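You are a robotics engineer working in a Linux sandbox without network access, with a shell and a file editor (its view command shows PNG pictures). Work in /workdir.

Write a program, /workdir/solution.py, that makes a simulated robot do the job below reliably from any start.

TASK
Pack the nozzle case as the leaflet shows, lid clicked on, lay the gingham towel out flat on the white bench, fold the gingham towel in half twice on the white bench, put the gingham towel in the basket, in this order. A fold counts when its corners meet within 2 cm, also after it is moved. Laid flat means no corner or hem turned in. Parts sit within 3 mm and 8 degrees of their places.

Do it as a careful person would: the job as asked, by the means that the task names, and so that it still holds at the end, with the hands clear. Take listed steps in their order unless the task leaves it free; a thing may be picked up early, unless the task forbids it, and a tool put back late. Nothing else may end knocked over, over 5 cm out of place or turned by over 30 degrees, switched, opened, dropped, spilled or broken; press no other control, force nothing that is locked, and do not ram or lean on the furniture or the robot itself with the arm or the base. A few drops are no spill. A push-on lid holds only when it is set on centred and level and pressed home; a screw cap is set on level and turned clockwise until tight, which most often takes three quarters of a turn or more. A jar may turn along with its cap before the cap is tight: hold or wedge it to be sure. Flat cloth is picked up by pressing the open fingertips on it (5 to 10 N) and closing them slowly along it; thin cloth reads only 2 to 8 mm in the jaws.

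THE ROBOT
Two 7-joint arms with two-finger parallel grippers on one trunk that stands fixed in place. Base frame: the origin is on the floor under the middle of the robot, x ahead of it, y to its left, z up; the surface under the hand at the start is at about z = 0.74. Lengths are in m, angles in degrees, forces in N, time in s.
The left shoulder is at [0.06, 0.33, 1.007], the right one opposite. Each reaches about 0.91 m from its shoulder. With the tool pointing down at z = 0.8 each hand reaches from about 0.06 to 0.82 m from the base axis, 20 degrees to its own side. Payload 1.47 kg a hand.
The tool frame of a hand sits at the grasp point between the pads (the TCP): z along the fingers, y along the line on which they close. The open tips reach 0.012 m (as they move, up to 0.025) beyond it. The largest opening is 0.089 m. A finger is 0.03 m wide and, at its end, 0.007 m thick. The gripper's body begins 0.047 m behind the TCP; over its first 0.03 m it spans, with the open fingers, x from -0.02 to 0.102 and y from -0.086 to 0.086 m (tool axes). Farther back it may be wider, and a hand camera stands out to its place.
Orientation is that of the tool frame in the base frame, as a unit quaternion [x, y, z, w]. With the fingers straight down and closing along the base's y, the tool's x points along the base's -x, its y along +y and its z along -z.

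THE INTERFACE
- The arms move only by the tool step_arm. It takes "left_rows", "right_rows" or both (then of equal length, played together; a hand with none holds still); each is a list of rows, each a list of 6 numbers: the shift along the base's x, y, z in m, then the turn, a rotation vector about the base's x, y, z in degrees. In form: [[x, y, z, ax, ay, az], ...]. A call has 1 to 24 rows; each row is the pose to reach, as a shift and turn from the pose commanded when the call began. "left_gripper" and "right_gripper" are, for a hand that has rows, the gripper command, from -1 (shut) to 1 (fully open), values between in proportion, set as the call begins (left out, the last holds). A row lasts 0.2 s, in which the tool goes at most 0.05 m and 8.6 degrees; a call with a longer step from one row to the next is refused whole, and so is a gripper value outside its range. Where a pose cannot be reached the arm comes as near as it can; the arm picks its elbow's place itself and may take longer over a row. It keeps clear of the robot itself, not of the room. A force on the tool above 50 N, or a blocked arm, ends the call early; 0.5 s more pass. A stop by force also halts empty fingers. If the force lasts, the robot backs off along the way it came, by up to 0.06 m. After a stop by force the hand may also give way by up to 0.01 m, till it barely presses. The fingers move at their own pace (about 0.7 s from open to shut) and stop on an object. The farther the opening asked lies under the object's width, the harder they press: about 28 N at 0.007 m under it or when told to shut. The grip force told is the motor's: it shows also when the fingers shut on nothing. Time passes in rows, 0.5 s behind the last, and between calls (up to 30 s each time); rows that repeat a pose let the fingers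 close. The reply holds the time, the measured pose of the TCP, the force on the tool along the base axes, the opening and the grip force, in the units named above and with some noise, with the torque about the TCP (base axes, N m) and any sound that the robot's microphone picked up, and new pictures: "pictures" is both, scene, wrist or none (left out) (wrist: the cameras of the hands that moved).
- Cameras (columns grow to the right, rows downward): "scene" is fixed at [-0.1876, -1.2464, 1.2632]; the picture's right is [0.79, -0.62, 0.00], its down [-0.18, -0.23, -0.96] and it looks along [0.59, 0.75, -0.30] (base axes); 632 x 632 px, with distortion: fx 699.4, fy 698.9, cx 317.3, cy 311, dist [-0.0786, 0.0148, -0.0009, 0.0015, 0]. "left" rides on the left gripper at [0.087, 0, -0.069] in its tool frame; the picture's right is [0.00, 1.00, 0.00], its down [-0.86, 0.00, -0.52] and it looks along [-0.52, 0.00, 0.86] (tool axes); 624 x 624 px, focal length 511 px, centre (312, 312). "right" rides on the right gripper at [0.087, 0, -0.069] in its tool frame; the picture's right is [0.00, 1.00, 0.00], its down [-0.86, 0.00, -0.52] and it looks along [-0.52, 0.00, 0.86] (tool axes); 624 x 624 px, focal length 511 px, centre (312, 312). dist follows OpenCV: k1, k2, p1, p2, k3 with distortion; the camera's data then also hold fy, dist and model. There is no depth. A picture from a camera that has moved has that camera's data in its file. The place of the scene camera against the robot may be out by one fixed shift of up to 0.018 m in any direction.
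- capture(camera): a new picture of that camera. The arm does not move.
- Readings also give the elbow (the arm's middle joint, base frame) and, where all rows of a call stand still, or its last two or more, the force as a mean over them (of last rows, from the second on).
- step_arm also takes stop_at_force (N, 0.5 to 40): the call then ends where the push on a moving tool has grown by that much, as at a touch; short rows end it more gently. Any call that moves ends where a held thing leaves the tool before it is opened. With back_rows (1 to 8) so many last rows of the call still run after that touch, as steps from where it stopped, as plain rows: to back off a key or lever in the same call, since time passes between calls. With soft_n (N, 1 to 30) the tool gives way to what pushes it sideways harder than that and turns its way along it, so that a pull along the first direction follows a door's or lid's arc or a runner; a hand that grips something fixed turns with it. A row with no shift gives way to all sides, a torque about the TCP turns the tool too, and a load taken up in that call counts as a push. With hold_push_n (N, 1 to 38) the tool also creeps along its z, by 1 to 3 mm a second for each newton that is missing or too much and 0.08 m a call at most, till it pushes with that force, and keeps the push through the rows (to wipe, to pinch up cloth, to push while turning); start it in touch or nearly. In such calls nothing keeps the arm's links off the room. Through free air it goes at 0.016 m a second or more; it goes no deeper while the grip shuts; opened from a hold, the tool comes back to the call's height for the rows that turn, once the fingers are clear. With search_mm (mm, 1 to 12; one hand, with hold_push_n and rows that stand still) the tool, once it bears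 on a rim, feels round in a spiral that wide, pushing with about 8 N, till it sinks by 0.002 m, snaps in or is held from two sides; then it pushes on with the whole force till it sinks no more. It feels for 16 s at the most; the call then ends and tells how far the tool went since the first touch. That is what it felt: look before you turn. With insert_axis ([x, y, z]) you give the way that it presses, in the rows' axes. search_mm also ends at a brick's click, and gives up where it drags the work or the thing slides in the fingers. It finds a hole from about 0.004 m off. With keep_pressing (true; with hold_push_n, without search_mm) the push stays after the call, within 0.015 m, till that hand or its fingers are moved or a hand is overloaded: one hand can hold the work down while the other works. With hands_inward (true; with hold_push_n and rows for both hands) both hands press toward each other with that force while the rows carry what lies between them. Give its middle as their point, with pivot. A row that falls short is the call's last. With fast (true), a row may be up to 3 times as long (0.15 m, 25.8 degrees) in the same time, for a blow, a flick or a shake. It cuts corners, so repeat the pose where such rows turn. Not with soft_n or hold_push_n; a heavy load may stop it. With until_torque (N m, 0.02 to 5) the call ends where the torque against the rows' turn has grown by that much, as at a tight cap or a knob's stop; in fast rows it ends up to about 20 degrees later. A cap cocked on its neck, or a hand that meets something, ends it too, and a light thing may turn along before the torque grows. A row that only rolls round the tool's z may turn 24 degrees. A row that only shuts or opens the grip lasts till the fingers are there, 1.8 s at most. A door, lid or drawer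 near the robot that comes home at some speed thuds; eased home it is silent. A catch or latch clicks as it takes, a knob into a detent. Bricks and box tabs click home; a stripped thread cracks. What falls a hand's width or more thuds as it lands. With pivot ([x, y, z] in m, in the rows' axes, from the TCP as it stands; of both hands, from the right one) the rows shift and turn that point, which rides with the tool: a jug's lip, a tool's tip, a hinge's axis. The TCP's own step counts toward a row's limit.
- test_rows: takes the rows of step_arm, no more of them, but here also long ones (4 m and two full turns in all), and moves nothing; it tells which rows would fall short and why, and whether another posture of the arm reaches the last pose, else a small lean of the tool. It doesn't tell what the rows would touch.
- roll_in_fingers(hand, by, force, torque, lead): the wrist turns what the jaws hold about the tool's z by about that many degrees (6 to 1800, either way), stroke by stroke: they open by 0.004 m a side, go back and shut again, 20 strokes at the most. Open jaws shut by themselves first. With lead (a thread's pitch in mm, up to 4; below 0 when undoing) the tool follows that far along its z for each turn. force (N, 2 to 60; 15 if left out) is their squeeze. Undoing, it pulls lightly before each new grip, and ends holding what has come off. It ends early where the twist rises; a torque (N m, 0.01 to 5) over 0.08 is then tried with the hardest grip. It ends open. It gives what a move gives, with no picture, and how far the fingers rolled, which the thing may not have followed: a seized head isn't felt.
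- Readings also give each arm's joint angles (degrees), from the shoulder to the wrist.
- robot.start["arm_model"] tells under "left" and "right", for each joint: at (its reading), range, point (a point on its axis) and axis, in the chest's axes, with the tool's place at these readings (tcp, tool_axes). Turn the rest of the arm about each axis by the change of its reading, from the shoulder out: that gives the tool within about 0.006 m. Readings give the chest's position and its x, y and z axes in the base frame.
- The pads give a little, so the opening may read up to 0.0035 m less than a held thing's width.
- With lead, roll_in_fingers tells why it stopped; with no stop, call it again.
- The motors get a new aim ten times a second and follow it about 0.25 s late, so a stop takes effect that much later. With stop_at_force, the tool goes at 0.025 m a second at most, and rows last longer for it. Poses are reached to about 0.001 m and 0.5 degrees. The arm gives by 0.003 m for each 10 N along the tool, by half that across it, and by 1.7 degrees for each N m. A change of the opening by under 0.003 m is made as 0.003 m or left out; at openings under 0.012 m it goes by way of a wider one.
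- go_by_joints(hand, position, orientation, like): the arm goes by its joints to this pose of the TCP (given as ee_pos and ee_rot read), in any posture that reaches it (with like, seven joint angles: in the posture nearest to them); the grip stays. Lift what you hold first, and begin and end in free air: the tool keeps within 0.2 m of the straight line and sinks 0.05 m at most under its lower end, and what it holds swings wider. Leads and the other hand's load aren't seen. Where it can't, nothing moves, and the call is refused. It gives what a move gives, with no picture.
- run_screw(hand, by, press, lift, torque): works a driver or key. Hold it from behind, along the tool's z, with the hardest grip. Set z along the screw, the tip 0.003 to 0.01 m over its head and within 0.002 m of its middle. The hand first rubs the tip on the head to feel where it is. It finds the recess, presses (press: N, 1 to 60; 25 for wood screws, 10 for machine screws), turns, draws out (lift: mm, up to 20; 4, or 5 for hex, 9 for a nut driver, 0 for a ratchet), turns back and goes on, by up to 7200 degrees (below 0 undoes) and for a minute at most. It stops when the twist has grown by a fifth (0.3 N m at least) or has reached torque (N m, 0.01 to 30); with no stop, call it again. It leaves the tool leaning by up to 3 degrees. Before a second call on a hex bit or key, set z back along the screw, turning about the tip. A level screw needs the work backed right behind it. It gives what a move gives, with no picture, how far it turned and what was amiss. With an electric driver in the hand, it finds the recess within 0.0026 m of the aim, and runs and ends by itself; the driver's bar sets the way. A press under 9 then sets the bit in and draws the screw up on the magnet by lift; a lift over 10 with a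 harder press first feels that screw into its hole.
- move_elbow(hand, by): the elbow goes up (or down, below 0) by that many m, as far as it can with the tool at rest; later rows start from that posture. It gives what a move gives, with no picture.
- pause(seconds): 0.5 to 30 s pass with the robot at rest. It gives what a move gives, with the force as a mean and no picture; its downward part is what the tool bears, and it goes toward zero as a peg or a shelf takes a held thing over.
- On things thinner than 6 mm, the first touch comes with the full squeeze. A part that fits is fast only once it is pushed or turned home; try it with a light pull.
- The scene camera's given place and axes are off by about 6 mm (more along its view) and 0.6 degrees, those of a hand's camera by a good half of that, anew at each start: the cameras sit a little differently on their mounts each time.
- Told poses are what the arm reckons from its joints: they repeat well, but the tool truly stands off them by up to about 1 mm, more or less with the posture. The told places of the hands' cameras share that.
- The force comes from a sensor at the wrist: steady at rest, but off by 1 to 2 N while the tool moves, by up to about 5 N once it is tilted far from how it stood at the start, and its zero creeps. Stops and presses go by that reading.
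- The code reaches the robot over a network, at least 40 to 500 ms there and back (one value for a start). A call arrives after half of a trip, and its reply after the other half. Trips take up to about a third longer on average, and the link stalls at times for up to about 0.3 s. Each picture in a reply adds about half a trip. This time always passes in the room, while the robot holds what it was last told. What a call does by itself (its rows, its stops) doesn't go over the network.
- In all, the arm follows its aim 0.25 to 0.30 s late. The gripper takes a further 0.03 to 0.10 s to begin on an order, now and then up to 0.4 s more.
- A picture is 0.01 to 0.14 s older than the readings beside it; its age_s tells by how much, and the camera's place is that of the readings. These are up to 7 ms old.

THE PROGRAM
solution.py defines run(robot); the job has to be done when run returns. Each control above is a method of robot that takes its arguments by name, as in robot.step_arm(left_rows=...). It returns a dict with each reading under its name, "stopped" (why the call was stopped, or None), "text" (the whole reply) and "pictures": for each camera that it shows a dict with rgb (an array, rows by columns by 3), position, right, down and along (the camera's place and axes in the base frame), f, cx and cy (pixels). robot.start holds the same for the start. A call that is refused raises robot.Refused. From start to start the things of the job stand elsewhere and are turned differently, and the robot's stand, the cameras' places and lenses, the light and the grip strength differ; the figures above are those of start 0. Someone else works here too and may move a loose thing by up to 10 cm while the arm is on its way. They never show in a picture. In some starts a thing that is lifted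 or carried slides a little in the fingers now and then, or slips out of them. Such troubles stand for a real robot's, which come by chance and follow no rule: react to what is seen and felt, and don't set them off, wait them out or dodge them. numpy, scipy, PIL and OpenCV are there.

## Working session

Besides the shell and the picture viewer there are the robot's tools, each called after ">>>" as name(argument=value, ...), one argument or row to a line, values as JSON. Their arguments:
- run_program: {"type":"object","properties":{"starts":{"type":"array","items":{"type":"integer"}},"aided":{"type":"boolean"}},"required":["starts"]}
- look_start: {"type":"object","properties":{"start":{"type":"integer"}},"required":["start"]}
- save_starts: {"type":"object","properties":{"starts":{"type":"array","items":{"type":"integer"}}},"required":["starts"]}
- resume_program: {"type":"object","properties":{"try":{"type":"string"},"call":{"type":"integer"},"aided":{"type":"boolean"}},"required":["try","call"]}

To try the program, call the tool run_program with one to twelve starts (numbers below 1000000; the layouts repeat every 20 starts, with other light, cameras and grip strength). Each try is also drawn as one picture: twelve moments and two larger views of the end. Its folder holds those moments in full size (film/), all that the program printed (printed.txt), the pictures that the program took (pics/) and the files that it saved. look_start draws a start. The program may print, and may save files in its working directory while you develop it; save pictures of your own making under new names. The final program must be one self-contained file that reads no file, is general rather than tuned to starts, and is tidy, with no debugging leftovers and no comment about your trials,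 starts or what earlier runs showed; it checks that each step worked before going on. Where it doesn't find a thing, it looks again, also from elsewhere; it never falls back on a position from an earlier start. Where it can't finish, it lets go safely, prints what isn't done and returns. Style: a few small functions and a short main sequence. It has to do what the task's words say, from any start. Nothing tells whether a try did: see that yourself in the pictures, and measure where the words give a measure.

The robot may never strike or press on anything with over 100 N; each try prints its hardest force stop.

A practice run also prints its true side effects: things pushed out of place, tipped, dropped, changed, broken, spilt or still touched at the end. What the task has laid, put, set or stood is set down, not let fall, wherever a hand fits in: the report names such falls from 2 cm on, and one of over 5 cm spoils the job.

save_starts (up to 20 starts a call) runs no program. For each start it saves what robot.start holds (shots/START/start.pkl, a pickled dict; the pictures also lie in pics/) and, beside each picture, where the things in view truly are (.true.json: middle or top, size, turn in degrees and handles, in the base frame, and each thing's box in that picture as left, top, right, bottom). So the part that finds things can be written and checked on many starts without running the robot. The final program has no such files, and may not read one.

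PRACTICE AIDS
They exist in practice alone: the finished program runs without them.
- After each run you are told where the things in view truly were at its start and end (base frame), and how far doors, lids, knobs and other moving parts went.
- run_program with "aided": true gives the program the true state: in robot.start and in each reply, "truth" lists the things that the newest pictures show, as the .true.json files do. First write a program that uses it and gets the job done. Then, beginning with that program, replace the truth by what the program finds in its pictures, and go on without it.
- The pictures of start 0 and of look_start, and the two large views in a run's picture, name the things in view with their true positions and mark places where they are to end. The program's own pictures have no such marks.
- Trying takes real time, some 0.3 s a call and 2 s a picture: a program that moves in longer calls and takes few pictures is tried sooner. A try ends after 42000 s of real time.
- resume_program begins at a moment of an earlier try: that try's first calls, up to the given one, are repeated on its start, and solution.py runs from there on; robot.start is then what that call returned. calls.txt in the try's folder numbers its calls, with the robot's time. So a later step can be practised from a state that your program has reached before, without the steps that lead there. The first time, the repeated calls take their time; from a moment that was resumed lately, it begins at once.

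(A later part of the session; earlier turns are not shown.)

>>> resume_program(
  try="097_start1712",
  call=153,
  aided=true,
)

```text
start 1712: the program ran to its end; ended at 348 s after 39 calls; force stops 0; side effects: nz towel is still touched; picture: runs/102_start1712/film.png
truly, at the start (base frame, m): nozzle case middle [0.605, -0.347, 0.76], turned -91.0 degrees; large piping nozzle middle [0.521, -0.281, 0.764], turned -91.0 degrees; large piping nozzle middle [0.455, -0.323, 0.764], turned -91.0 degrees; large piping nozzle middle [0.52, -0.367, 0.764], turned -91.0 degrees; large piping nozzle middle [0.454, -0.409, 0.764], turned -91.0 degrees; small piping nozzle middle [0.456, -0.28, 0.759], turned -91.0 degrees; small piping nozzle middle [0.52, -0.324, 0.759], turned -91.0 degrees; small piping nozzle middle [0.455, -0.366, 0.759], turned -91.0 degrees; small piping nozzle middle [0.519, -0.41, 0.759], turned -91.0 degrees; nozzle case lid middle [0.69, -0.348, 0.769], turned -91.0 degrees; gingham towel middle [0.554, -0.027, 0.762], its own corners [[0.541, -0.002, 0.741], [0.623, -0.15, 0.745], [0.474, -0.132, 0.741], [0.517, 0.143, 0.761]], 21% lying open; white bench top [0.696, -0.005, 0.74], turned -90.0 degrees; draining tray middle [0.565, -0.346, 0.744], turned -91.0 degrees; basket middle [0.534, 0.402, 0.762], turned -83.0 degrees
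truly, at the end (base frame, m): nozzle case middle [0.605, -0.347, 0.76], turned -91.0 degrees; large piping nozzle middle [0.521, -0.281, 0.764], turned -91.0 degrees; large piping nozzle middle [0.455, -0.323, 0.764], turned -91.0 degrees; large piping nozzle middle [0.52, -0.367, 0.764], turned -91.0 degrees; large piping nozzle middle [0.454, -0.409, 0.764], turned -91.0 degrees; small piping nozzle middle [0.456, -0.28, 0.759], turned -91.0 degrees; small piping nozzle middle [0.52, -0.324, 0.759], turned -91.0 degrees; small piping nozzle middle [0.455, -0.366, 0.759], turned -91.0 degrees; small piping nozzle middle [0.519, -0.41, 0.759], turned -91.0 degrees; nozzle case lid middle [0.69, -0.348, 0.769], turned -91.0 degrees; gingham towel middle [0.517, 0.002, 0.76], its own corners [[0.619, -0.154, 0.745], [0.622, -0.151, 0.748], [0.598, 0.151, 0.75], [0.626, 0.151, 0.741]], 41% lying open; white bench top [0.696, -0.005, 0.74], turned -90.0 degrees; basket top [0.534, 0.402, 0.745], turned -83.0 degrees; basket middle [0.534, 0.402, 0.762], turned -83.0 degrees; nozzle leaflet middle [0.863, -0.004, 0.873], turned -85.0 degrees; purple t-shirt middle [0.871, 0.435, 0.776], its own corners (two of the hem, then the upper outer ends) [[0.876, 0.356, 0.745], [0.869, 0.428, 0.745], [0.972, 0.481, 0.745], [0.794, 0.382, 0.745]], the middle of its top edge [0.898, 0.519, 0.749], 20% lying open
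{'bench': [0.343, 0.01, 0.255], 'xp': [0.018, 0.016, 360, 10, 0, [0.046, 0.036, 0.026, 0.016, 0]]}
X 0.0065
raised 313/313 y -156 -155 154 157 x 2 4 -18 13 z 5 8 5 1 t132 o 88.9 2.9
X 0.0029
Y 306/306 y -153 -150 152 152 x 3 6 -18 10 z 5 8 10 1 t132 o 2.5 2.9
```

>>> resume_program(
  try="097_start1713",
  call=192,
  aided=true,
)

```text
start 1713: the program ran to its end; ended at 355 s after 6 calls; force stops 0; side effects: nz towel is still touched; picture: runs/103_start1713/film.png
truly, at the start (base frame, m): nozzle case middle [0.453, -0.385, 0.76], turned -93.0 degrees; large piping nozzle middle [0.372, -0.316, 0.764], turned -93.0 degrees; large piping nozzle middle [0.305, -0.355, 0.764], turned -93.0 degrees; large piping nozzle middle [0.367, -0.402, 0.764], turned -93.0 degrees; large piping nozzle middle [0.3, -0.441, 0.764], turned -93.0 degrees; small piping nozzle middle [0.307, -0.312, 0.759], turned -93.0 degrees; small piping nozzle middle [0.37, -0.359, 0.759], turned -93.0 degrees; small piping nozzle middle [0.302, -0.398, 0.759], turned -93.0 degrees; small piping nozzle middle [0.365, -0.445, 0.759], turned -93.0 degrees; nozzle case lid middle [0.538, -0.39, 0.769], turned -93.0 degrees; gingham towel middle [0.404, -0.027, 0.762], its own corners [[0.391, -0.003, 0.741], [0.473, -0.15, 0.745], [0.324, -0.132, 0.741], [0.367, 0.143, 0.761]], 21% lying open; white bench top [0.546, -0.005, 0.74], turned -90.0 degrees; basket top [0.399, 0.371, 0.745], turned -89.0 degrees; draining tray middle [0.413, -0.383, 0.744], turned -93.0 degrees; nozzle leaflet middle [0.716, -0.041, 0.873], turned -84.0 degrees
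truly, at the end (base frame, m): nozzle case middle [0.453, -0.385, 0.76], turned -93.0 degrees; large piping nozzle middle [0.372, -0.316, 0.764], turned -93.0 degrees; large piping nozzle middle [0.305, -0.355, 0.764], turned -93.0 degrees; large piping nozzle middle [0.367, -0.402, 0.764], turned -93.0 degrees; large piping nozzle middle [0.3, -0.441, 0.764], turned -93.0 degrees; small piping nozzle middle [0.307, -0.312, 0.759], turned -93.0 degrees; small piping nozzle middle [0.37, -0.359, 0.759], turned -93.0 degrees; small piping nozzle middle [0.302, -0.398, 0.759], turned -93.0 degrees; small piping nozzle middle [0.365, -0.445, 0.759], turned -93.0 degrees; nozzle case lid middle [0.538, -0.39, 0.769], turned -93.0 degrees; gingham towel middle [0.403, 0.077, 0.759], its own corners [[0.522, 0.05, 0.819], [0.525, 0.052, 0.819], [0.503, -0.014, 0.741], [0.502, -0.016, 0.75]], 26% lying open; white bench top [0.546, -0.005, 0.74], turned -90.0 degrees; nozzle leaflet middle [0.716, -0.041, 0.873], turned -84.0 degrees; basket middle [0.399, 0.371, 0.762], turned -89.0 degrees; purple t-shirt middle [0.703, 0.413, 0.776], its own corners (two of the hem, then the upper outer ends) [[0.71, 0.333, 0.745], [0.701, 0.406, 0.745], [0.803, 0.461, 0.745], [0.628, 0.358, 0.745]], the middle of its top edge [0.728, 0.497, 0.749], 21% lying open; washing tub middle [0.714, 0.41, 0.782], turned 0.0 degrees
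{'bench': [0.197, -0.014, 0.262], 'probe': [[0, 0, 30, 20], [0.015, 0, 30, 20], [0, 0.02, 30, 20], [0, 0, 30, 10], [0, 0, 20, 20], [-0.015, 0, 25, 10]]}
0 0 30 20 [0.2992 0.0339] every row is in reach
0.015 0 30 20 [0.3142 0.0339] every row is in reach
0 0.02 30 20 [0.2992 0.0539] every row is in reach
0 0 30 10 [0.2992 0.0339] every row is in reach
0 0 20 20 [0.2992 0.0339] every row is in reach
-0.015 0 25 10 [0.2842 0.0339] every row is in reach
```

```bash
cd /workdir && ls && wc -l src/*
```

```text
build.py
callof.py
crop.py
dev.py
devhook.py
exp1.py
exp2.py
exp3.py
exp6.py
exp7.py
exp9.py
f2var.py
f3var.py
f3var_drape.py
f3var_flip.py
f3var_pinch.py
f3var_rel.py
f3var_tent.py
f3var_trials.py
final_050.py
final_060.py
flipdev.py
layouts.pkl
m_c3.py
m_c4.py
m_c5.py
m_cl.py
m_cloth.py
m_cloth2.py
m_d1.py
m_d2.py
m_d3.py
m_dry.py
m_dry2.py
m_ear.py
m_elb.py
m_f2.py
m_f3.py
m_full.py
m_hooks.py
m_l1.py
m_log.py
m_noz.py
m_p2.py
m_p3.py
m_p4.py
m_r1.py
m_r2.py
m_r3.py
m_r4.py
m_r5.py
mont.py
parts
pics
q.py
q2.py
q3.py
queue.json
runs
shots
solution.py
src
src_bak_015
src_bak_016
src_bak_017
src_bak_019
src_bak_024
src_bak_025
src_bak_026
src_bak_050
src_bak_060
src_bak_087
src_bak_090
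start0
sum4.py
sumcloth.py
sumf2.py
sumfold.py
sumlog.py
sumnoz.py
sump.py
sumst.py
sumt.py
t_cal.py
t_cal2.py
t_call.py
t_case.py
t_cor.py
t_dep.py
t_ear.py
t_ear2.py
t_elb.py
t_elb2.py
t_f1.py
t_f2.py
t_fake.py
t_h.py
t_held0.py
t_held1.py
t_held2.py
t_lid.py
t_mq.py
t_mv.py
t_noz0.py
t_noz1.py
t_noz2.py
t_noz3.py
t_off.py
t_ov.py
t_over.py
t_p1.py
t_p2.py
t_pat.py
t_ph.py
t_pin.py
t_pk.py
t_place.py
t_plan.py
t_r.py
t_r2.py
t_r2s.py
t_r3.py
t_r4.py
t_red.py
t_see.py
t_see2.py
t_see3.py
t_see4.py
t_see5.py
t_see6.py
t_seq.py
t_shear.py
t_st.py
t_tip.py
t_w.py
t_w2.py
t_wb.sh
t_ws.py
t_x.py
t_zoom.py
v
   91 src/a_head.py
  138 src/b_arms.py
  283 src/c_case.py
  135 src/d_see.py
  555 src/e_towel.py
   28 src/z_main.py
 1230 total
```

```bash
cd /workdir && cat src/e_towel.py
```

```text
# ---------------------------------------------------------------- handling cloth (a grip: each hand's fingertip pose)

FINGER, CLOTH = 0.0245, BENCH + 0.005
HEAP = 0.6  # a towel that covers less than this share of its area counts as a heap
SHY = 0.01  # the flat towel lies this far off the middle, away from the basket
GIVE = 0.0015  # a pressing hand gives this far towards the other side
HANDLE = 0.5  # the folded towel is carried by this share of its crease, from the near end
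OUTER = {"left": 1, "right": -1}
NEAR, FAR = 1, -1
AHEAD, ASIDE = np.eye(2)
TIP = {"left": (-0.001, -0.013), "right": (0.003, 0.008)}


def by_tips(hand, p, lift=0.0):
    """The pose of the TCP that puts the fingertips at a pose, or that much short of it."""
    tips = p[:3] - rotation(p).apply([0, 0, lift])
    q = leaned(hand, np.r_[tips - rotation(p).apply([0, 0, FINGER]), p[3:]])
    return np.r_[tips - rotation(q).apply([0, 0, FINGER]), q[3:]]


def leaning(grip, lean, way):
    """The grip with the wrists leaned ahead of the fingertips along a way."""
    return {hand: np.r_[p[:4], lean * unit(heading(-way) - p[3])] for hand, p in grip.items()}


def reach(arms, grip, lifts, **options):
    return arms.move({hand: [by_tips(hand, p, lift) for lift in lifts] for hand, p in grip.items()}, **options)


def middle_of(grip):
    return np.mean(list(grip.values()), 0)[:2]


def carry(arms, grip, stops, **options):
    """Moves the hands as one through stops: x, y and z of their middle, and its turn. Returns the new grip."""
    middle = np.mean(list(grip.values()), 0)[:3]
    way = np.array([np.r_[middle, 0], *stops])
    way = np.vstack([np.linspace(a, b, int(abs(b[3] - a[3]) / 14) + 2)[1:] for a, b in zip(way, way[1:])])
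    turns = Rotation.from_euler("z", way[:, 3:], degrees=True)
    paths = {hand: np.c_[way[:, :3] + turns.apply(p[:3] - middle), way[:, 3] + p[3], np.tile(p[4:], (len(way), 1))]
             for hand, p in grip.items()}
    arms.move({hand: [by_tips(hand, p) for p in path] for hand, path in paths.items()}, **options)
    return {hand: path[-1] for hand, path in paths.items()}


def overview(arms, bench):
    """The left hand's view of the whole free space, with the right hand out of its way."""
    arms.move({"left": overhead("left", (bench.front + 0.11, bench.middle), 1.3),
               "right": pose((max(bench.front + 0.12, 0.4), bench.middle - 0.46), 0.92)}, width=WIDE)
    arms.raise_elbow()
    for hand in BOTH:
        arms.unwind(hand)
    return arms.look("left")


def survey(arms, bench):
    """A view of the towel and its shape; the left hand then comes down well ahead of its shoulder."""
    view = overview(arms, bench)
    shape = towel_shape(view)
    if shape is None:
        shape, view = look_around(arms, (bench.front + 0.2, bench.middle), 0.5, towel_shape, "towel", "left")
    arms.move({"left": pose((max(bench.front + 0.2, 0.44), bench.middle + 0.15), 0.95)})
    return view, shape


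def find_bench(arms):
    """Measures the free space; from then on the left elbow stays this side of the basket's far rim."""
    bench = Bench(0.3, 0.05, 0.25)
    for _ in range(4):
        guess, bench = bench, free_bench(overview(arms, bench))
        if bench is None:
            bench = look_around(arms, np.add(guess[:2], [0.2, 0]), 0.5, free_bench, "towel", "left")[0]
        if np.abs(np.subtract(guess, bench)[:2]).max() < 0.03:
            break
    arms.elbow_limit = bench.middle + bench.half + BASKET[0] - 0.06
    return bench


def hover(arms, grip, width, shift_of):
    """Brings the open hands over their spots and corrects these by a close look."""
    reach(arms, grip, [0.08], width=width)
    arms.hold(grip, pictures="wrist")
    for hand, p in grip.items():
        shift = shift_of(hand, arms.view(hand))
        if shift is None:
            raise Setback("the towel is not where it was seen")
        p[:2] += shift


def touch_down(arms, grip, **options):
    """Lowers the fingertips gently; tells whether they got down without meeting anything."""
    reach(arms, grip, [0.047], **options)
    reach(arms, grip, [0], step=0.005, stop_at_force=4)
    return max(arms.at(hand)[2] - p[2] for hand, p in grip.items()) < FINGER + 0.012


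def knead(arms, grip, widths, push=6, rows=1):
    """Keeps the fingertips pressed on the cloth while they go slowly through a series of openings."""
    arms.hold(grip, rows=3, hold_push_n=push)
    for width in widths:
        arms.hold(grip, rows=rows + (width == 0), hold_push_n=push, width=width)


def pinch(arms, grip, widths, push=6):
    """Draws the cloth up between the open fingertips."""
    if not touch_down(arms, grip):
        raise Setback("something is in the way")
    knead(arms, grip, widths, push)


def release(arms, grip, width=0.028):
    """Opens the fingers, draws them back off the cloth and raises the hands upright."""
    arms.hold(grip, width=width)
    back = {hand: by_tips(hand, p, 0.025) for hand, p in grip.items()}
    arms.move({hand: [p, pose(p, p[2] + 0.06, p[3])] for hand, p in back.items()})


def lift_clear(arms):
    arms.hold(BOTH, width=0.04)
    arms.move({hand: pose(p, max(p[2], 0.87), p[3]) for hand, p in zip(BOTH, map(arms.at, BOTH))})


def put_down(arms, bench):
    """Draws whatever cloth still hangs from the hands down onto the bench and lets go of it."""
    grip = {hand: pose(p, p[2], p[3]) for hand, p in zip(BOTH, map(arms.at, BOTH))
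            if 0.0005 < arms.opening(hand) < 0.015 and p[2] > BENCH + 0.06}
    if len(grip) == 1:
        (hand,), (other,) = grip, set(BOTH) - set(grip)
        arms.move({other: pose((max(bench.front + 0.12, 0.4), bench.middle + 0.42 * OUTER[other]), 1.0)}, width=0.04)
        way = [(0.24, 0.0, 1.3), (0.24, -0.17, 1.26), (0.12, 0.16, 0.85), (0.1, 0.19, 0.78)]
        arms.move({hand: [pose((bench.front + x, bench.middle + y * OUTER[hand]), z) for x, y, z in way]}, step=0.04)
    elif grip:
        apart = np.abs(grip["left"] - grip["right"])
        way, length = (-AHEAD, 0.285) if apart[1] > apart[0] else (ASIDE, 0.2)
        lay(arms, grip, length, [bench.front + 0.18, bench.middle] + 0.42 * length * way, way)
    lift_clear(arms)


def stretch(arms, grip):
    """Moves the hands apart till the edge between them is just taut."""
    def pull():
        arms.hold(BOTH, rows=3)
        return (arms.last["right_contact_force"][1] - arms.last["left_contact_force"][1]) / 2

    def spaced(gap):
        return {hand: np.r_[p[0], middle_of(grip)[1] + OUTER[hand] * gap / 2, p[2:]] for hand, p in grip.items()}
    slack = pull()
    reach(arms, spaced(0.48), [0], step=0.01, stop_at_force=3)
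    gap = arms.at("left")[1] - arms.at("right")[1]
    while pull() - slack > 1.2 and gap > 0.2:
        gap -= 0.008
        reach(arms, spaced(gap), [0])
    return spaced(gap)


def lay(arms, grip, length, end, way, drag=0.02, height=0.007, run_up=0.05):
    """Lands the foot of the hanging cloth and draws it out flat along a way, the hands ending at end."""
    grip = carry(arms, grip, [(*end - (length + drag + run_up) * way, BENCH + length + 0.03, 0)], step=0.04, rest=2)
    stops = [(length + drag - 0.02, length - 0.015), (0.04, height + 0.018), (0, height)]
    return carry(arms, grip, [(*end - back * way, BENCH + up, 0) for back, up in stops], step=0.04)


# ---------------------------------------------------------------- spreading and folding the towel

def hem(shape, side):
    """The near or far hem: its corner for each hand, and its turn."""
    left, right = shape.corners[[0, 1] if side == NEAR else [3, 2]]
    return {"left": left, "right": right}, heading(left - right) - 90


def inside(bench, shape, side, across, along):
    """A grip that closes across the hem, inside both of its corners and clear of what stands beside them."""
    corners, turn = hem(shape, side)
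    grip = {}
    for hand, corner in corners.items():
        inset = max(along, OUTER[hand] * (corner[1] - bench.middle) - bench.half + 0.018)
        spot = corner + side * across * unit(turn) - OUTER[hand] * inset * unit(turn + 90)
        grip[hand] = pose(spot, CLOTH, 180 - 90 * OUTER[hand] + turn)
    if grip["left"][1] - grip["right"][1] < 0.23:
        raise Setback("the towel leaves no room for both hands")
    return grip


def flaw(shape, side):
    """How much is turned in along the near or far hem."""
    first = 0 if side == NEAR else 2
    return max(shape.blunt[first:first + 2].max(), (TOWEL[0] - shape.sides[first]) / 3)


def is_flat(shape, tolerance):
    full_size = shape.sides[[1, 3]].min() > TOWEL[1] - tolerance and shape.area > 0.97
    return full_size and max(flaw(shape, NEAR), flaw(shape, FAR)) < tolerance


def spread(arms, bench, shape, side, flip):
    """Hangs the towel from the corners of a hem and lays it down, turned over or not; returns where that hem ends."""
    corners, turn = hem(shape, side)
    heaped = shape.area < HEAP
    if heaped:
        grip, turn = {hand: pose(corner + TIP[hand], CLOTH) for hand, corner in corners.items()}, 0
        if grip["left"][1] - grip["right"][1] < 0.19:
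            raise Setback("the towel leaves no room for both hands")
    else:
        grip = inside(bench, shape, side, 0.01, 0.01)
    hover(arms, grip, 0.04, lambda hand, view: corner_shift(view, corners[hand], turn + OUTER[hand] * (90 + 45 * side)))
    pinch(arms, grip, (0.028, 0.016, 0))
    if min(map(arms.opening, BOTH)) < 0.001:
        raise Setback("missed a corner")
    gap = np.linalg.norm(grip["left"][:2] - grip["right"][:2]) - 0.02
    high = {hand: pose((bench.front + 0.22, bench.middle + OUTER[hand] * gap / 2), 1.075, p[3] - turn, -15 * heaped)
            for hand, p in grip.items()}
    arms.move({hand: [by_tips(hand, grip[hand], 0.05), by_tips(hand, high[hand])] for hand in BOTH})
    grip = stretch(arms, high)
    if min(map(arms.opening, BOTH)) < 0.0008:
        raise Setback("a corner slipped out")
    bunched = (grip["left"][1] - grip["right"][1] < 0.41) * np.sign(arms.opening("right") - arms.opening("left"))
    way = side if flip else -side
    end = (bench.front + (0.325 if way > 0 else 0.055), bench.middle - SHY + 0.033 * bunched)
    release(arms, lay(arms, grip, 0.285, np.array(end), way * AHEAD))
    return -way


def slide(arms, grip, shifts, step):
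    """Presses the shut fingertips on the cloth and slides it along, each hand by its own shift."""
    if not touch_down(arms, grip, width=0):
        raise Setback("something is in the way")
    arms.hold(BOTH, rows=3, hold_push_n=5)
    ends = {hand: arms.at(hand) + np.r_[shift, 0, 0, 0, 0] for hand, shift in zip(BOTH, shifts)}
    arms.move(ends, step=step, hold_push_n=5)
    arms.rise(BOTH, 0.08)


def centre(arms, bench, shape):
    """Slides the towel back if it is too close to the basket or to what stands behind it; returns its shape."""
    far, left = shape.corners.max(0)
    off = np.array([bench.front + 0.345 - far, bench.middle - SHY - shape.corners[:, 1].mean()])
    if off[0] > -0.012 and left < bench.middle + bench.half - 0.006:
        return shape
    slide(arms, inside(bench, shape, NEAR, 0.05, shape.sides[0] / 2 - 0.14), (off, off), 0.012)
    return survey(arms, bench)[1]


def square(arms, bench, shape):
    """Pulls the weave along the diagonal that spreading leaves short; returns the towel's shape."""
    corners = {"left": FAR, "right": NEAR}
    grip = {hand: inside(bench, shape, side, 0.03, 0.035)[hand] for hand, side in corners.items()}
    diagonals = np.linalg.norm(shape.corners[:2] - shape.corners[2:], axis=1)
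    pull = np.clip(P["sq"] + 0.6 * (diagonals[0] - diagonals[1]), 0.004, 0.016)
    slide(arms, grip, (pull * np.array([0.8, 0.84]), -pull * np.array([0.3, 0.84])), 0.004)
    return survey(arms, bench)[1]


def iron(arms, bench, shape, side):
    """Strokes the corners of a hem outwards, just over the cloth, and presses them flat."""
    ends = inside(bench, shape, side, 0.0, 0.009 - np.clip(TOWEL[0] - 0.01 - shape.sides[1 - side], 0, 0.03))
    if touch_down(arms, inside(bench, shape, side, 0.06, 0.05), width=0):
        reach(arms, ends, [-0.001], step=0.015)
        arms.hold(BOTH, rows=4, hold_push_n=8)
    arms.rise(BOTH, 0.075)


def knead_corner(arms, shape, index, inset, widths, z=BENCH + 0.002):
    """Works a corner between two fingertips on its diagonal, the outer one on its very tip."""
    hand, side = ("left", "right", "right", "left")[index], NEAR if index < 2 else FAR
    corner, outward = shape.corners[index], hem(shape, side)[1] + OUTER[hand] * (90 + 45 * side)
    spot = corner - inset * unit(outward) + 0.004 * OUTER[hand] * side * unit(outward + 90)
    grip = {hand: pose(spot, CLOTH, wrap(outward + 90, 180, 180))}
    hover(arms, grip, widths[0], lambda _, view: corner_shift(view, corner, outward, z))
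    if touch_down(arms, grip):
        knead(arms, grip, widths[1:], rows=3)
    reach(arms, grip, [0.08])


def smooth(arms, bench, sides):
    """Pulls pleats out of the corners of these hems and irons them; returns the towel's shape."""
    shape = survey(arms, bench)[1]
    if shape.area < 0.75:
        return shape
    pleated = [index for side in sides for index in (1 - side, 2 - side) if shape.blunt[index] > 0.012]
    for index in pleated:
        knead_corner(arms, shape, index, 0.034, (0.044, 0.059, 0.074, WIDE))
        shape = survey(arms, bench)[1]
    for side in sides:
        iron(arms, bench, shape, side)
    return survey(arms, bench)[1]


def flatten(arms, bench):
    """Spreads and smooths the towel till it lies flat; a hem that stays tucked under is turned to the top."""
    shape, held, flip = survey(arms, bench)[1], FAR, True
    for tolerance in np.linspace(0.013, 0.023, 7):
        try:
            heaped, tucked = shape.area < HEAP, flaw(shape, -held) > max(0.02, flaw(shape, held))
            flip = heaped or not flip and (tucked or tolerance > 0.019)
            side = NEAR if heaped else held if flip else -held
            held = spread(arms, bench, centre(arms, bench, shape) if side == FAR else shape, side, flip)
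            shape = smooth(arms, bench, [-held] if flip else [held, -held])
            if not flip and shape.blunt.max() > 0.012:
                shape = smooth(arms, bench, [NEAR if shape.blunt.argmax() < 2 else FAR])
            if not flip and is_flat(shape, tolerance):
                # Spreading leaves the far left corner curled up; arching it the other way takes that out.
                shape = square(arms, bench, centre(arms, bench, shape))
                return knead_corner(arms, shape, 3, 0.024, (0.044, 0.034, 0.024, 0.044), BENCH + 0.012)
        except Setback:
            put_down(arms, bench)
            shape = survey(arms, bench)[1]
    raise Setback("the towel does not lie flat")


def beside(grip):
    """The grip with each hand upright and well out to its own side."""
    return {hand: pose(p[:2] + 0.11 * OUTER[hand] * ASIDE, p[2], p[3]) for hand, p in grip.items()}


def over_middle(arms, view, shape, yaws, insets):
    """Brings a far and a near hand (in the order of yaws) over the towel's middle line; returns grip and turn."""
    near, far = middle_line(shape)
    turn = heading(far - near)
    spots = far - insets[0] * unit(turn), near + insets[1] * unit(turn)
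    grip = {hand: pose(spot, CLOTH, yaw + turn) for (hand, yaw), spot in zip(yaws.items(), spots)}
    reach(arms, beside(grip), [0.13], width=0.043)
    hover(arms, grip, 0.043, lambda hand, close: weave_shift(close, view, grip[hand][:2]))
    return {hand: p + [0, end * GIVE, 0, 0, 0, 0] for (hand, p), end in zip(grip.items(), (FAR, NEAR))}, turn


def check_hold(arms, grip, least):
    """Lifts the pinched cloth a little; if a hand holds less than its least thickness, both smooth it down again."""
    reach(arms, grip, [0.02], step=0.02)
    if any(arms.opening(hand) < thickness for hand, thickness in zip(BOTH, least)):
        reach(arms, grip, [0], step=0.01)
        knead(arms, grip, np.arange(0.014, 0.07, 0.012), 8)
        reach(arms, grip, [0.07])
        reach(arms, beside(grip), [0.12])
        raise Setback("missed a layer of the towel")


def fold_once(arms, bench, view, shape):
    """Lifts the towel across its middle so that it hangs double, turns it a quarter and lays it down, crease near."""
    too_far = strain("right", pose(shape.corners[2:].mean(0) - 0.02 * AHEAD, CLOTH + FINGER)) > 0
    side, length = 1 if too_far else -1, TOWEL[0] / 2 - 0.02
    yaws = {hand: 180 - 90 * (OUTER[hand] + side) for hand in BOTH[::side]}
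    grip, turn = over_middle(arms, view, shape, yaws, (0.024, 0.024))
    pinch(arms, grip, (0.031, 0.018, 0), 8)
    check_hold(arms, grip, (0.001, 0.001))
    room, top = bench.half - TOWEL[1] / 2 - 0.02, BENCH + length + 0.035
    end = np.clip([0.36, 0.04], [bench.front + 0.07, bench.middle - room], [bench.front + 0.1, bench.middle - 0.015])
    stops = [(*middle_of(grip), top, 20 * side - turn), (bench.front + 0.22, end[1], top, 90 * side - turn)]
    grip = carry(arms, grip, stops, step=0.035)
    release(arms, lay(arms, leaning(grip, 55, -end), length, end, -AHEAD, height=0.015, run_up=0.03), 0.02)


P = dict(sq=0.009, th=35, e=0.032, deep=0.0, cs=30, cw=0, cp=25, cl=30, inX=0.012, inY=0.036, cd=0.025, thr=-0.17, xp=10, xr=5, rg=15)


def take_corners(arms, corner, turn, depth):
    """Scoops up both layers of a raised edge just short of its far corner; returns where that corner is."""
    spot = corner - P["e"] * unit(turn) - depth * unit(turn + 90)
    grip = leaning({"left": pose(spot, BENCH, 180 + turn)}, 30, unit(turn + 90))
    hover(arms, grip, 0.05, lambda _, view: corner_shift(view, corner, turn + 25, BENCH + 0.005))
    for width in (0.05, 0.03, 0.015, 0):
        grip["left"][2] = BENCH + max(width / 4 + 0.0055, 0.008)
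        if width == 0.05:
            touch_down(arms, grip)
        else:
            reach(arms, grip, [0], width=width, rest=1)
    return corner + grip["left"][:2] - spot


def pinch_near_end(arms, shape, along, across, yaw, push, lean):
    """The right hand pinches the near end of the towel's left side, with the left hand out of its way."""
    near, far = shape.corners[[0, 3]]
    turn = heading(far - near)
    grip = {"right": pose(near + along * unit(turn) + across * unit(turn - 90), CLOTH, yaw + turn)}
    arms.move({"left": pose(far + 0.08 * ASIDE, 0.95), "right": pose(near - 0.12 * ASIDE, 0.92, yaw + turn)})
    hover(arms, grip, 0.04, lambda _, view: corner_shift(view, near, turn + 135, BENCH + 0.008))
    pinch(arms, leaning(grip, lean, unit(turn + 90)), (0.028, 0.016, 0), push)
    return grip


def raise_side(arms, shape, grip, slope, swing):
    """Raises the pinched end of the left side and swings it to the right, both about the far end."""
    near, far = shape.corners[[0, 3]]
    turn, (back, up) = heading(far - near), (shape.sides[3] - 0.014) * unit(slope)
    raised = pose(far - back * unit(turn + swing), BENCH + up - 0.005, grip["right"][3] + swing)
    reach(arms, leaning({"right": raised}, 20, unit(turn - 110)), [0], step=0.03)
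    return raised


def give_up(arms, grip, why):
    """The right hand lays the pinched end back where it took it, and both hands withdraw."""
    arms.move({"left": pose(arms.at("left")[:2] + 0.04 * ASIDE, 0.95)}, width=0.05)
    reach(arms, grip, [0.01], step=0.025)
    release(arms, grip)
    raise Setback(why)


def take_side(arms, shape):
    """Takes the left side of the once folded towel at both ends; returns where its far corner is."""
    far, turn = shape.corners[3], heading(shape.corners[3] - shape.corners[0])
    grip, corner = pinch_near_end(arms, shape, 0.008, 0.013, 360, P["xp"], P["xr"]), far + 0.014 * unit(turn + 140)
    if arms.opening("right") > 0.003:
        raise_side(arms, shape, grip, P["th"], 20)
        with suppress(Setback):
            for depth in (P["deep"], P["deep"] + 0.004):
                corner = take_corners(arms, corner, turn + 20, depth)
                if arms.opening("left") > 0.002:
                    return corner
                arms.hold(LEFT, width=0.04)
    give_up(arms, grip, "missed a layer of the towel")


def along_side(near, far, inward, up, leans, pitch):
    """The grip on both ends of a side, so far to its left and so high, the wrists leaned to the right and back."""
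    turn = heading(far - near)
    ends = far - 0.026 * unit(turn), near + 0.015 * unit(turn)
    return {hand: np.r_[end + inward * unit(turn + 90), BENCH + up, turn + yaw, way * pitch, way * lean]
            for hand, end, yaw, way, lean in zip(BOTH, ends, (180, 360), (-1, 1), leans)}


def fold_again(arms, bench, view, shape):
    """Turns the left half of the folded towel over like a page and sets its corners on the right ones."""
    far = np.array([max(take_side(arms, shape)[0], 0.52), min(bench.middle, 0.02)])
    near, turn = far + shape.corners[0] - shape.corners[3], heading(shape.corners[3] - shape.corners[0])
    for stop in [(0.22, 0.13, (-15, 25), 0), (0.12, 0.105, (0, 20), 10), (0.065, 0.07, (5, 15), 10)]:
        reach(arms, along_side(near, far, *stop), [0], step=0.025)
    arms.hold(BOTH, pictures="wrist")
    near, far = near - 0.015 * (AHEAD - ASIDE), far - 0.015 * AHEAD
    near_shift = corner_shift(arms.view("right"), near, turn - 135, BENCH + 0.008, 0.06)
    far_shift = corner_shift(arms.view("left"), far, turn - 45, BENCH + 0.004, 0.06)
    if near_shift is None or far_shift is None:
        raise Setback("the towel is not where it was seen")
    far = far + far_shift
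    near = far + shape.sides[3] * unit(heading(near + near_shift - far))
    reach(arms, along_side(near, far, 0.045, 0.04, (45, 30), 20), [0], step=0.015)
    grip = draw_even(arms, along_side(near, far, P["inX"], 0.017, (45, 30), 20), view, shape)
    release(arms, {hand: p + [0, 0, 0.004, 0, 0, 0] for hand, p in grip.items()}, 0.018)
    reach(arms, beside(along_side(near, far, 0, 0.13, (0, 0), 0)), [0])


def draw_even(arms, grip, view, shape):
    """Draws the far corners out bit by bit till the stripe that marks the towel's middle has rolled up the crease."""
    near, far = middle_line(shape)
    stripe = red_stripe(view, 0.85 * near + 0.15 * far, heading(far - near), BENCH + 0.008, 0.024)
    turn = grip["left"][3] - 180
    grip["left"][:2] += (P["inY"] - P["inX"]) * unit(turn + 90)
    for _ in range(8):
        reach(arms, grip, [0], step=0.015, pictures="wrist")
        seen = stripe_at_crest(arms.view("left"), grip["left"][:2], turn)
        ahead = None if seen is None else wrap(seen + stripe - 0.26, period=1)
        mark(arms, "pull", "left", stripe, ahead)
        if ahead is None or ahead > P["thr"]:
            break
        grip["left"][:2] -= 0.004 * unit(turn + 90)
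    return grip


def folds_in(shape):
    """How often the towel is folded, going by its sides; None if it is neither flat nor neatly folded."""
    for folds, size in enumerate([TOWEL, TOWEL[::-1] / [1, 2], TOWEL[::-1] / 2]):
        if np.abs(shape.sides - np.tile(size, 2)).max() < 0.03:
            return folds


def fold_twice(arms, bench):
    for _ in range(7):
        view, shape = survey(arms, bench)
        folds = folds_in(shape)
        if folds == 2:
            return
        if folds is None:
            flatten(arms, bench)
            continue
        try:
            (fold_once, fold_again)[folds](arms, bench, view, shape)
        except Setback:
            put_down(arms, bench)
    raise Setback("the folds do not come out right")


def squeeze_crease(arms, edge, yaw):
    """Takes the raised crease by its faces; where it jams flat across the jaws, again at another slant."""
    for lean in (P["cl"], P["cl"] + P["rg"], P["cl"] - P["rg"]):
        grip = {"left": np.r_[edge, yaw, P["cp"], lean]}
        if lean == P["cl"]:
            reach(arms, grip, [0.08], width=0.06)
            reach(arms, grip, [0.02])
        else:
            arms.hold(LEFT, width=0.035)
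        reach(arms, grip, [-P["cd"]], step=0.008, stop_at_force=4)
        for width in (0.035, 0.02, 0):
            arms.hold(LEFT, width=width)
        mark(arms, "crease")
        if arms.opening("left") < 0.007:
            break
    return arms.opening("left") > 0.003


def hand_over(arms, edge, raised, turn):
    """Both hands bring the crease down level, and the right one lets go of it; returns the left one's grip."""
    span = np.linalg.norm(raised[:3] - edge) - 0.005
    grip = {"left": pose(edge, BENCH + 0.03, 180 + turn)}
    level = leaning({"right": pose(edge[:2] - span * unit(turn - 8), BENCH + 0.04, raised[3])}, 20, unit(turn - 170))
    reach(arms, {**leaning(grip, 25, ASIDE), **level}, [0], step=0.02)
    arms.hold(RIGHT, width=0.028)
    back = by_tips("right", level["right"], 0.03)
    arms.move({"right": [back, back + [0, -0.08, 0.02, 0, 0, 0], pose(back[:2] + [0.03, -0.2], 0.88, 270)]})
    mark(arms, "handed")
    return grip


def take_crease(arms, shape):
    """The right hand raises the closed corner, so that the left one can take the crease; returns its grip."""
    far, turn = shape.corners[3], heading(shape.corners[3] - shape.corners[0])
    corner = pinch_near_end(arms, shape, 0.008, 0.008, 405, 6, 0)
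    mark(arms, "tip", "right")
    if arms.opening("right") < 0.002:
        give_up(arms, corner, "missed the corner")
    raised = raise_side(arms, shape, corner, P["cs"], 0)
    edge = HANDLE * np.r_[far, BENCH] + (1 - HANDLE) * raised[:3]
    if not squeeze_crease(arms, edge, 180 + turn):
        give_up(arms, corner, "missed the crease")
    return hand_over(arms, edge, raised, turn)


def mark(arms, tag, hand="left", *a):
    pass


def to_basket(arms, grip, basket):
    """Draws the folded towel by its crease low over the basket's rim and lays it on the bottom."""
    way, turn = unit(basket[2] + 90), basket[2] + 180 - grip["left"][3]
    middle = basket[:2] + (HANDLE - 0.5) * TOWEL[0] / 2 * unit(basket[2])
    stops = [(*middle_of(grip), BENCH + 0.02, 0), (*middle - 0.23 * way, BENCH + 0.03, turn)]
    grip = carry(arms, leaning(grip, 0, way), stops, step=0.025)
    stops = [(-0.15, 0.1), (-0.04, 0.1), (0.028, 0.035), (0.038, 0.015)]
    release(arms, carry(arms, grip, [(*middle + along * way, BENCH + up, 0) for along, up in stops], step=0.02))


def stow(arms, bench):
    """Brings the folded towel into the basket and looks whether it lies within the rim."""
    for _ in range(4):
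        arms.hold(LEFT, width=WIDE)
        basket, view = look_around(arms, (bench.front + 0.17, bench.middle + 0.39), 0.52, find_basket, "basket", "left")
        if lies_in(towel_shape(view, BENCH + 0.012), basket):
            return
        shape = survey(arms, bench)[1]
        if folds_in(shape) != 2:
            raise Setback("the towel does not lie folded on the bench or in the basket")
        try:
            to_basket(arms, take_crease(arms, shape), basket)
        except Setback:
            lift_clear(arms)
    raise Setback("the towel does not come along")
```

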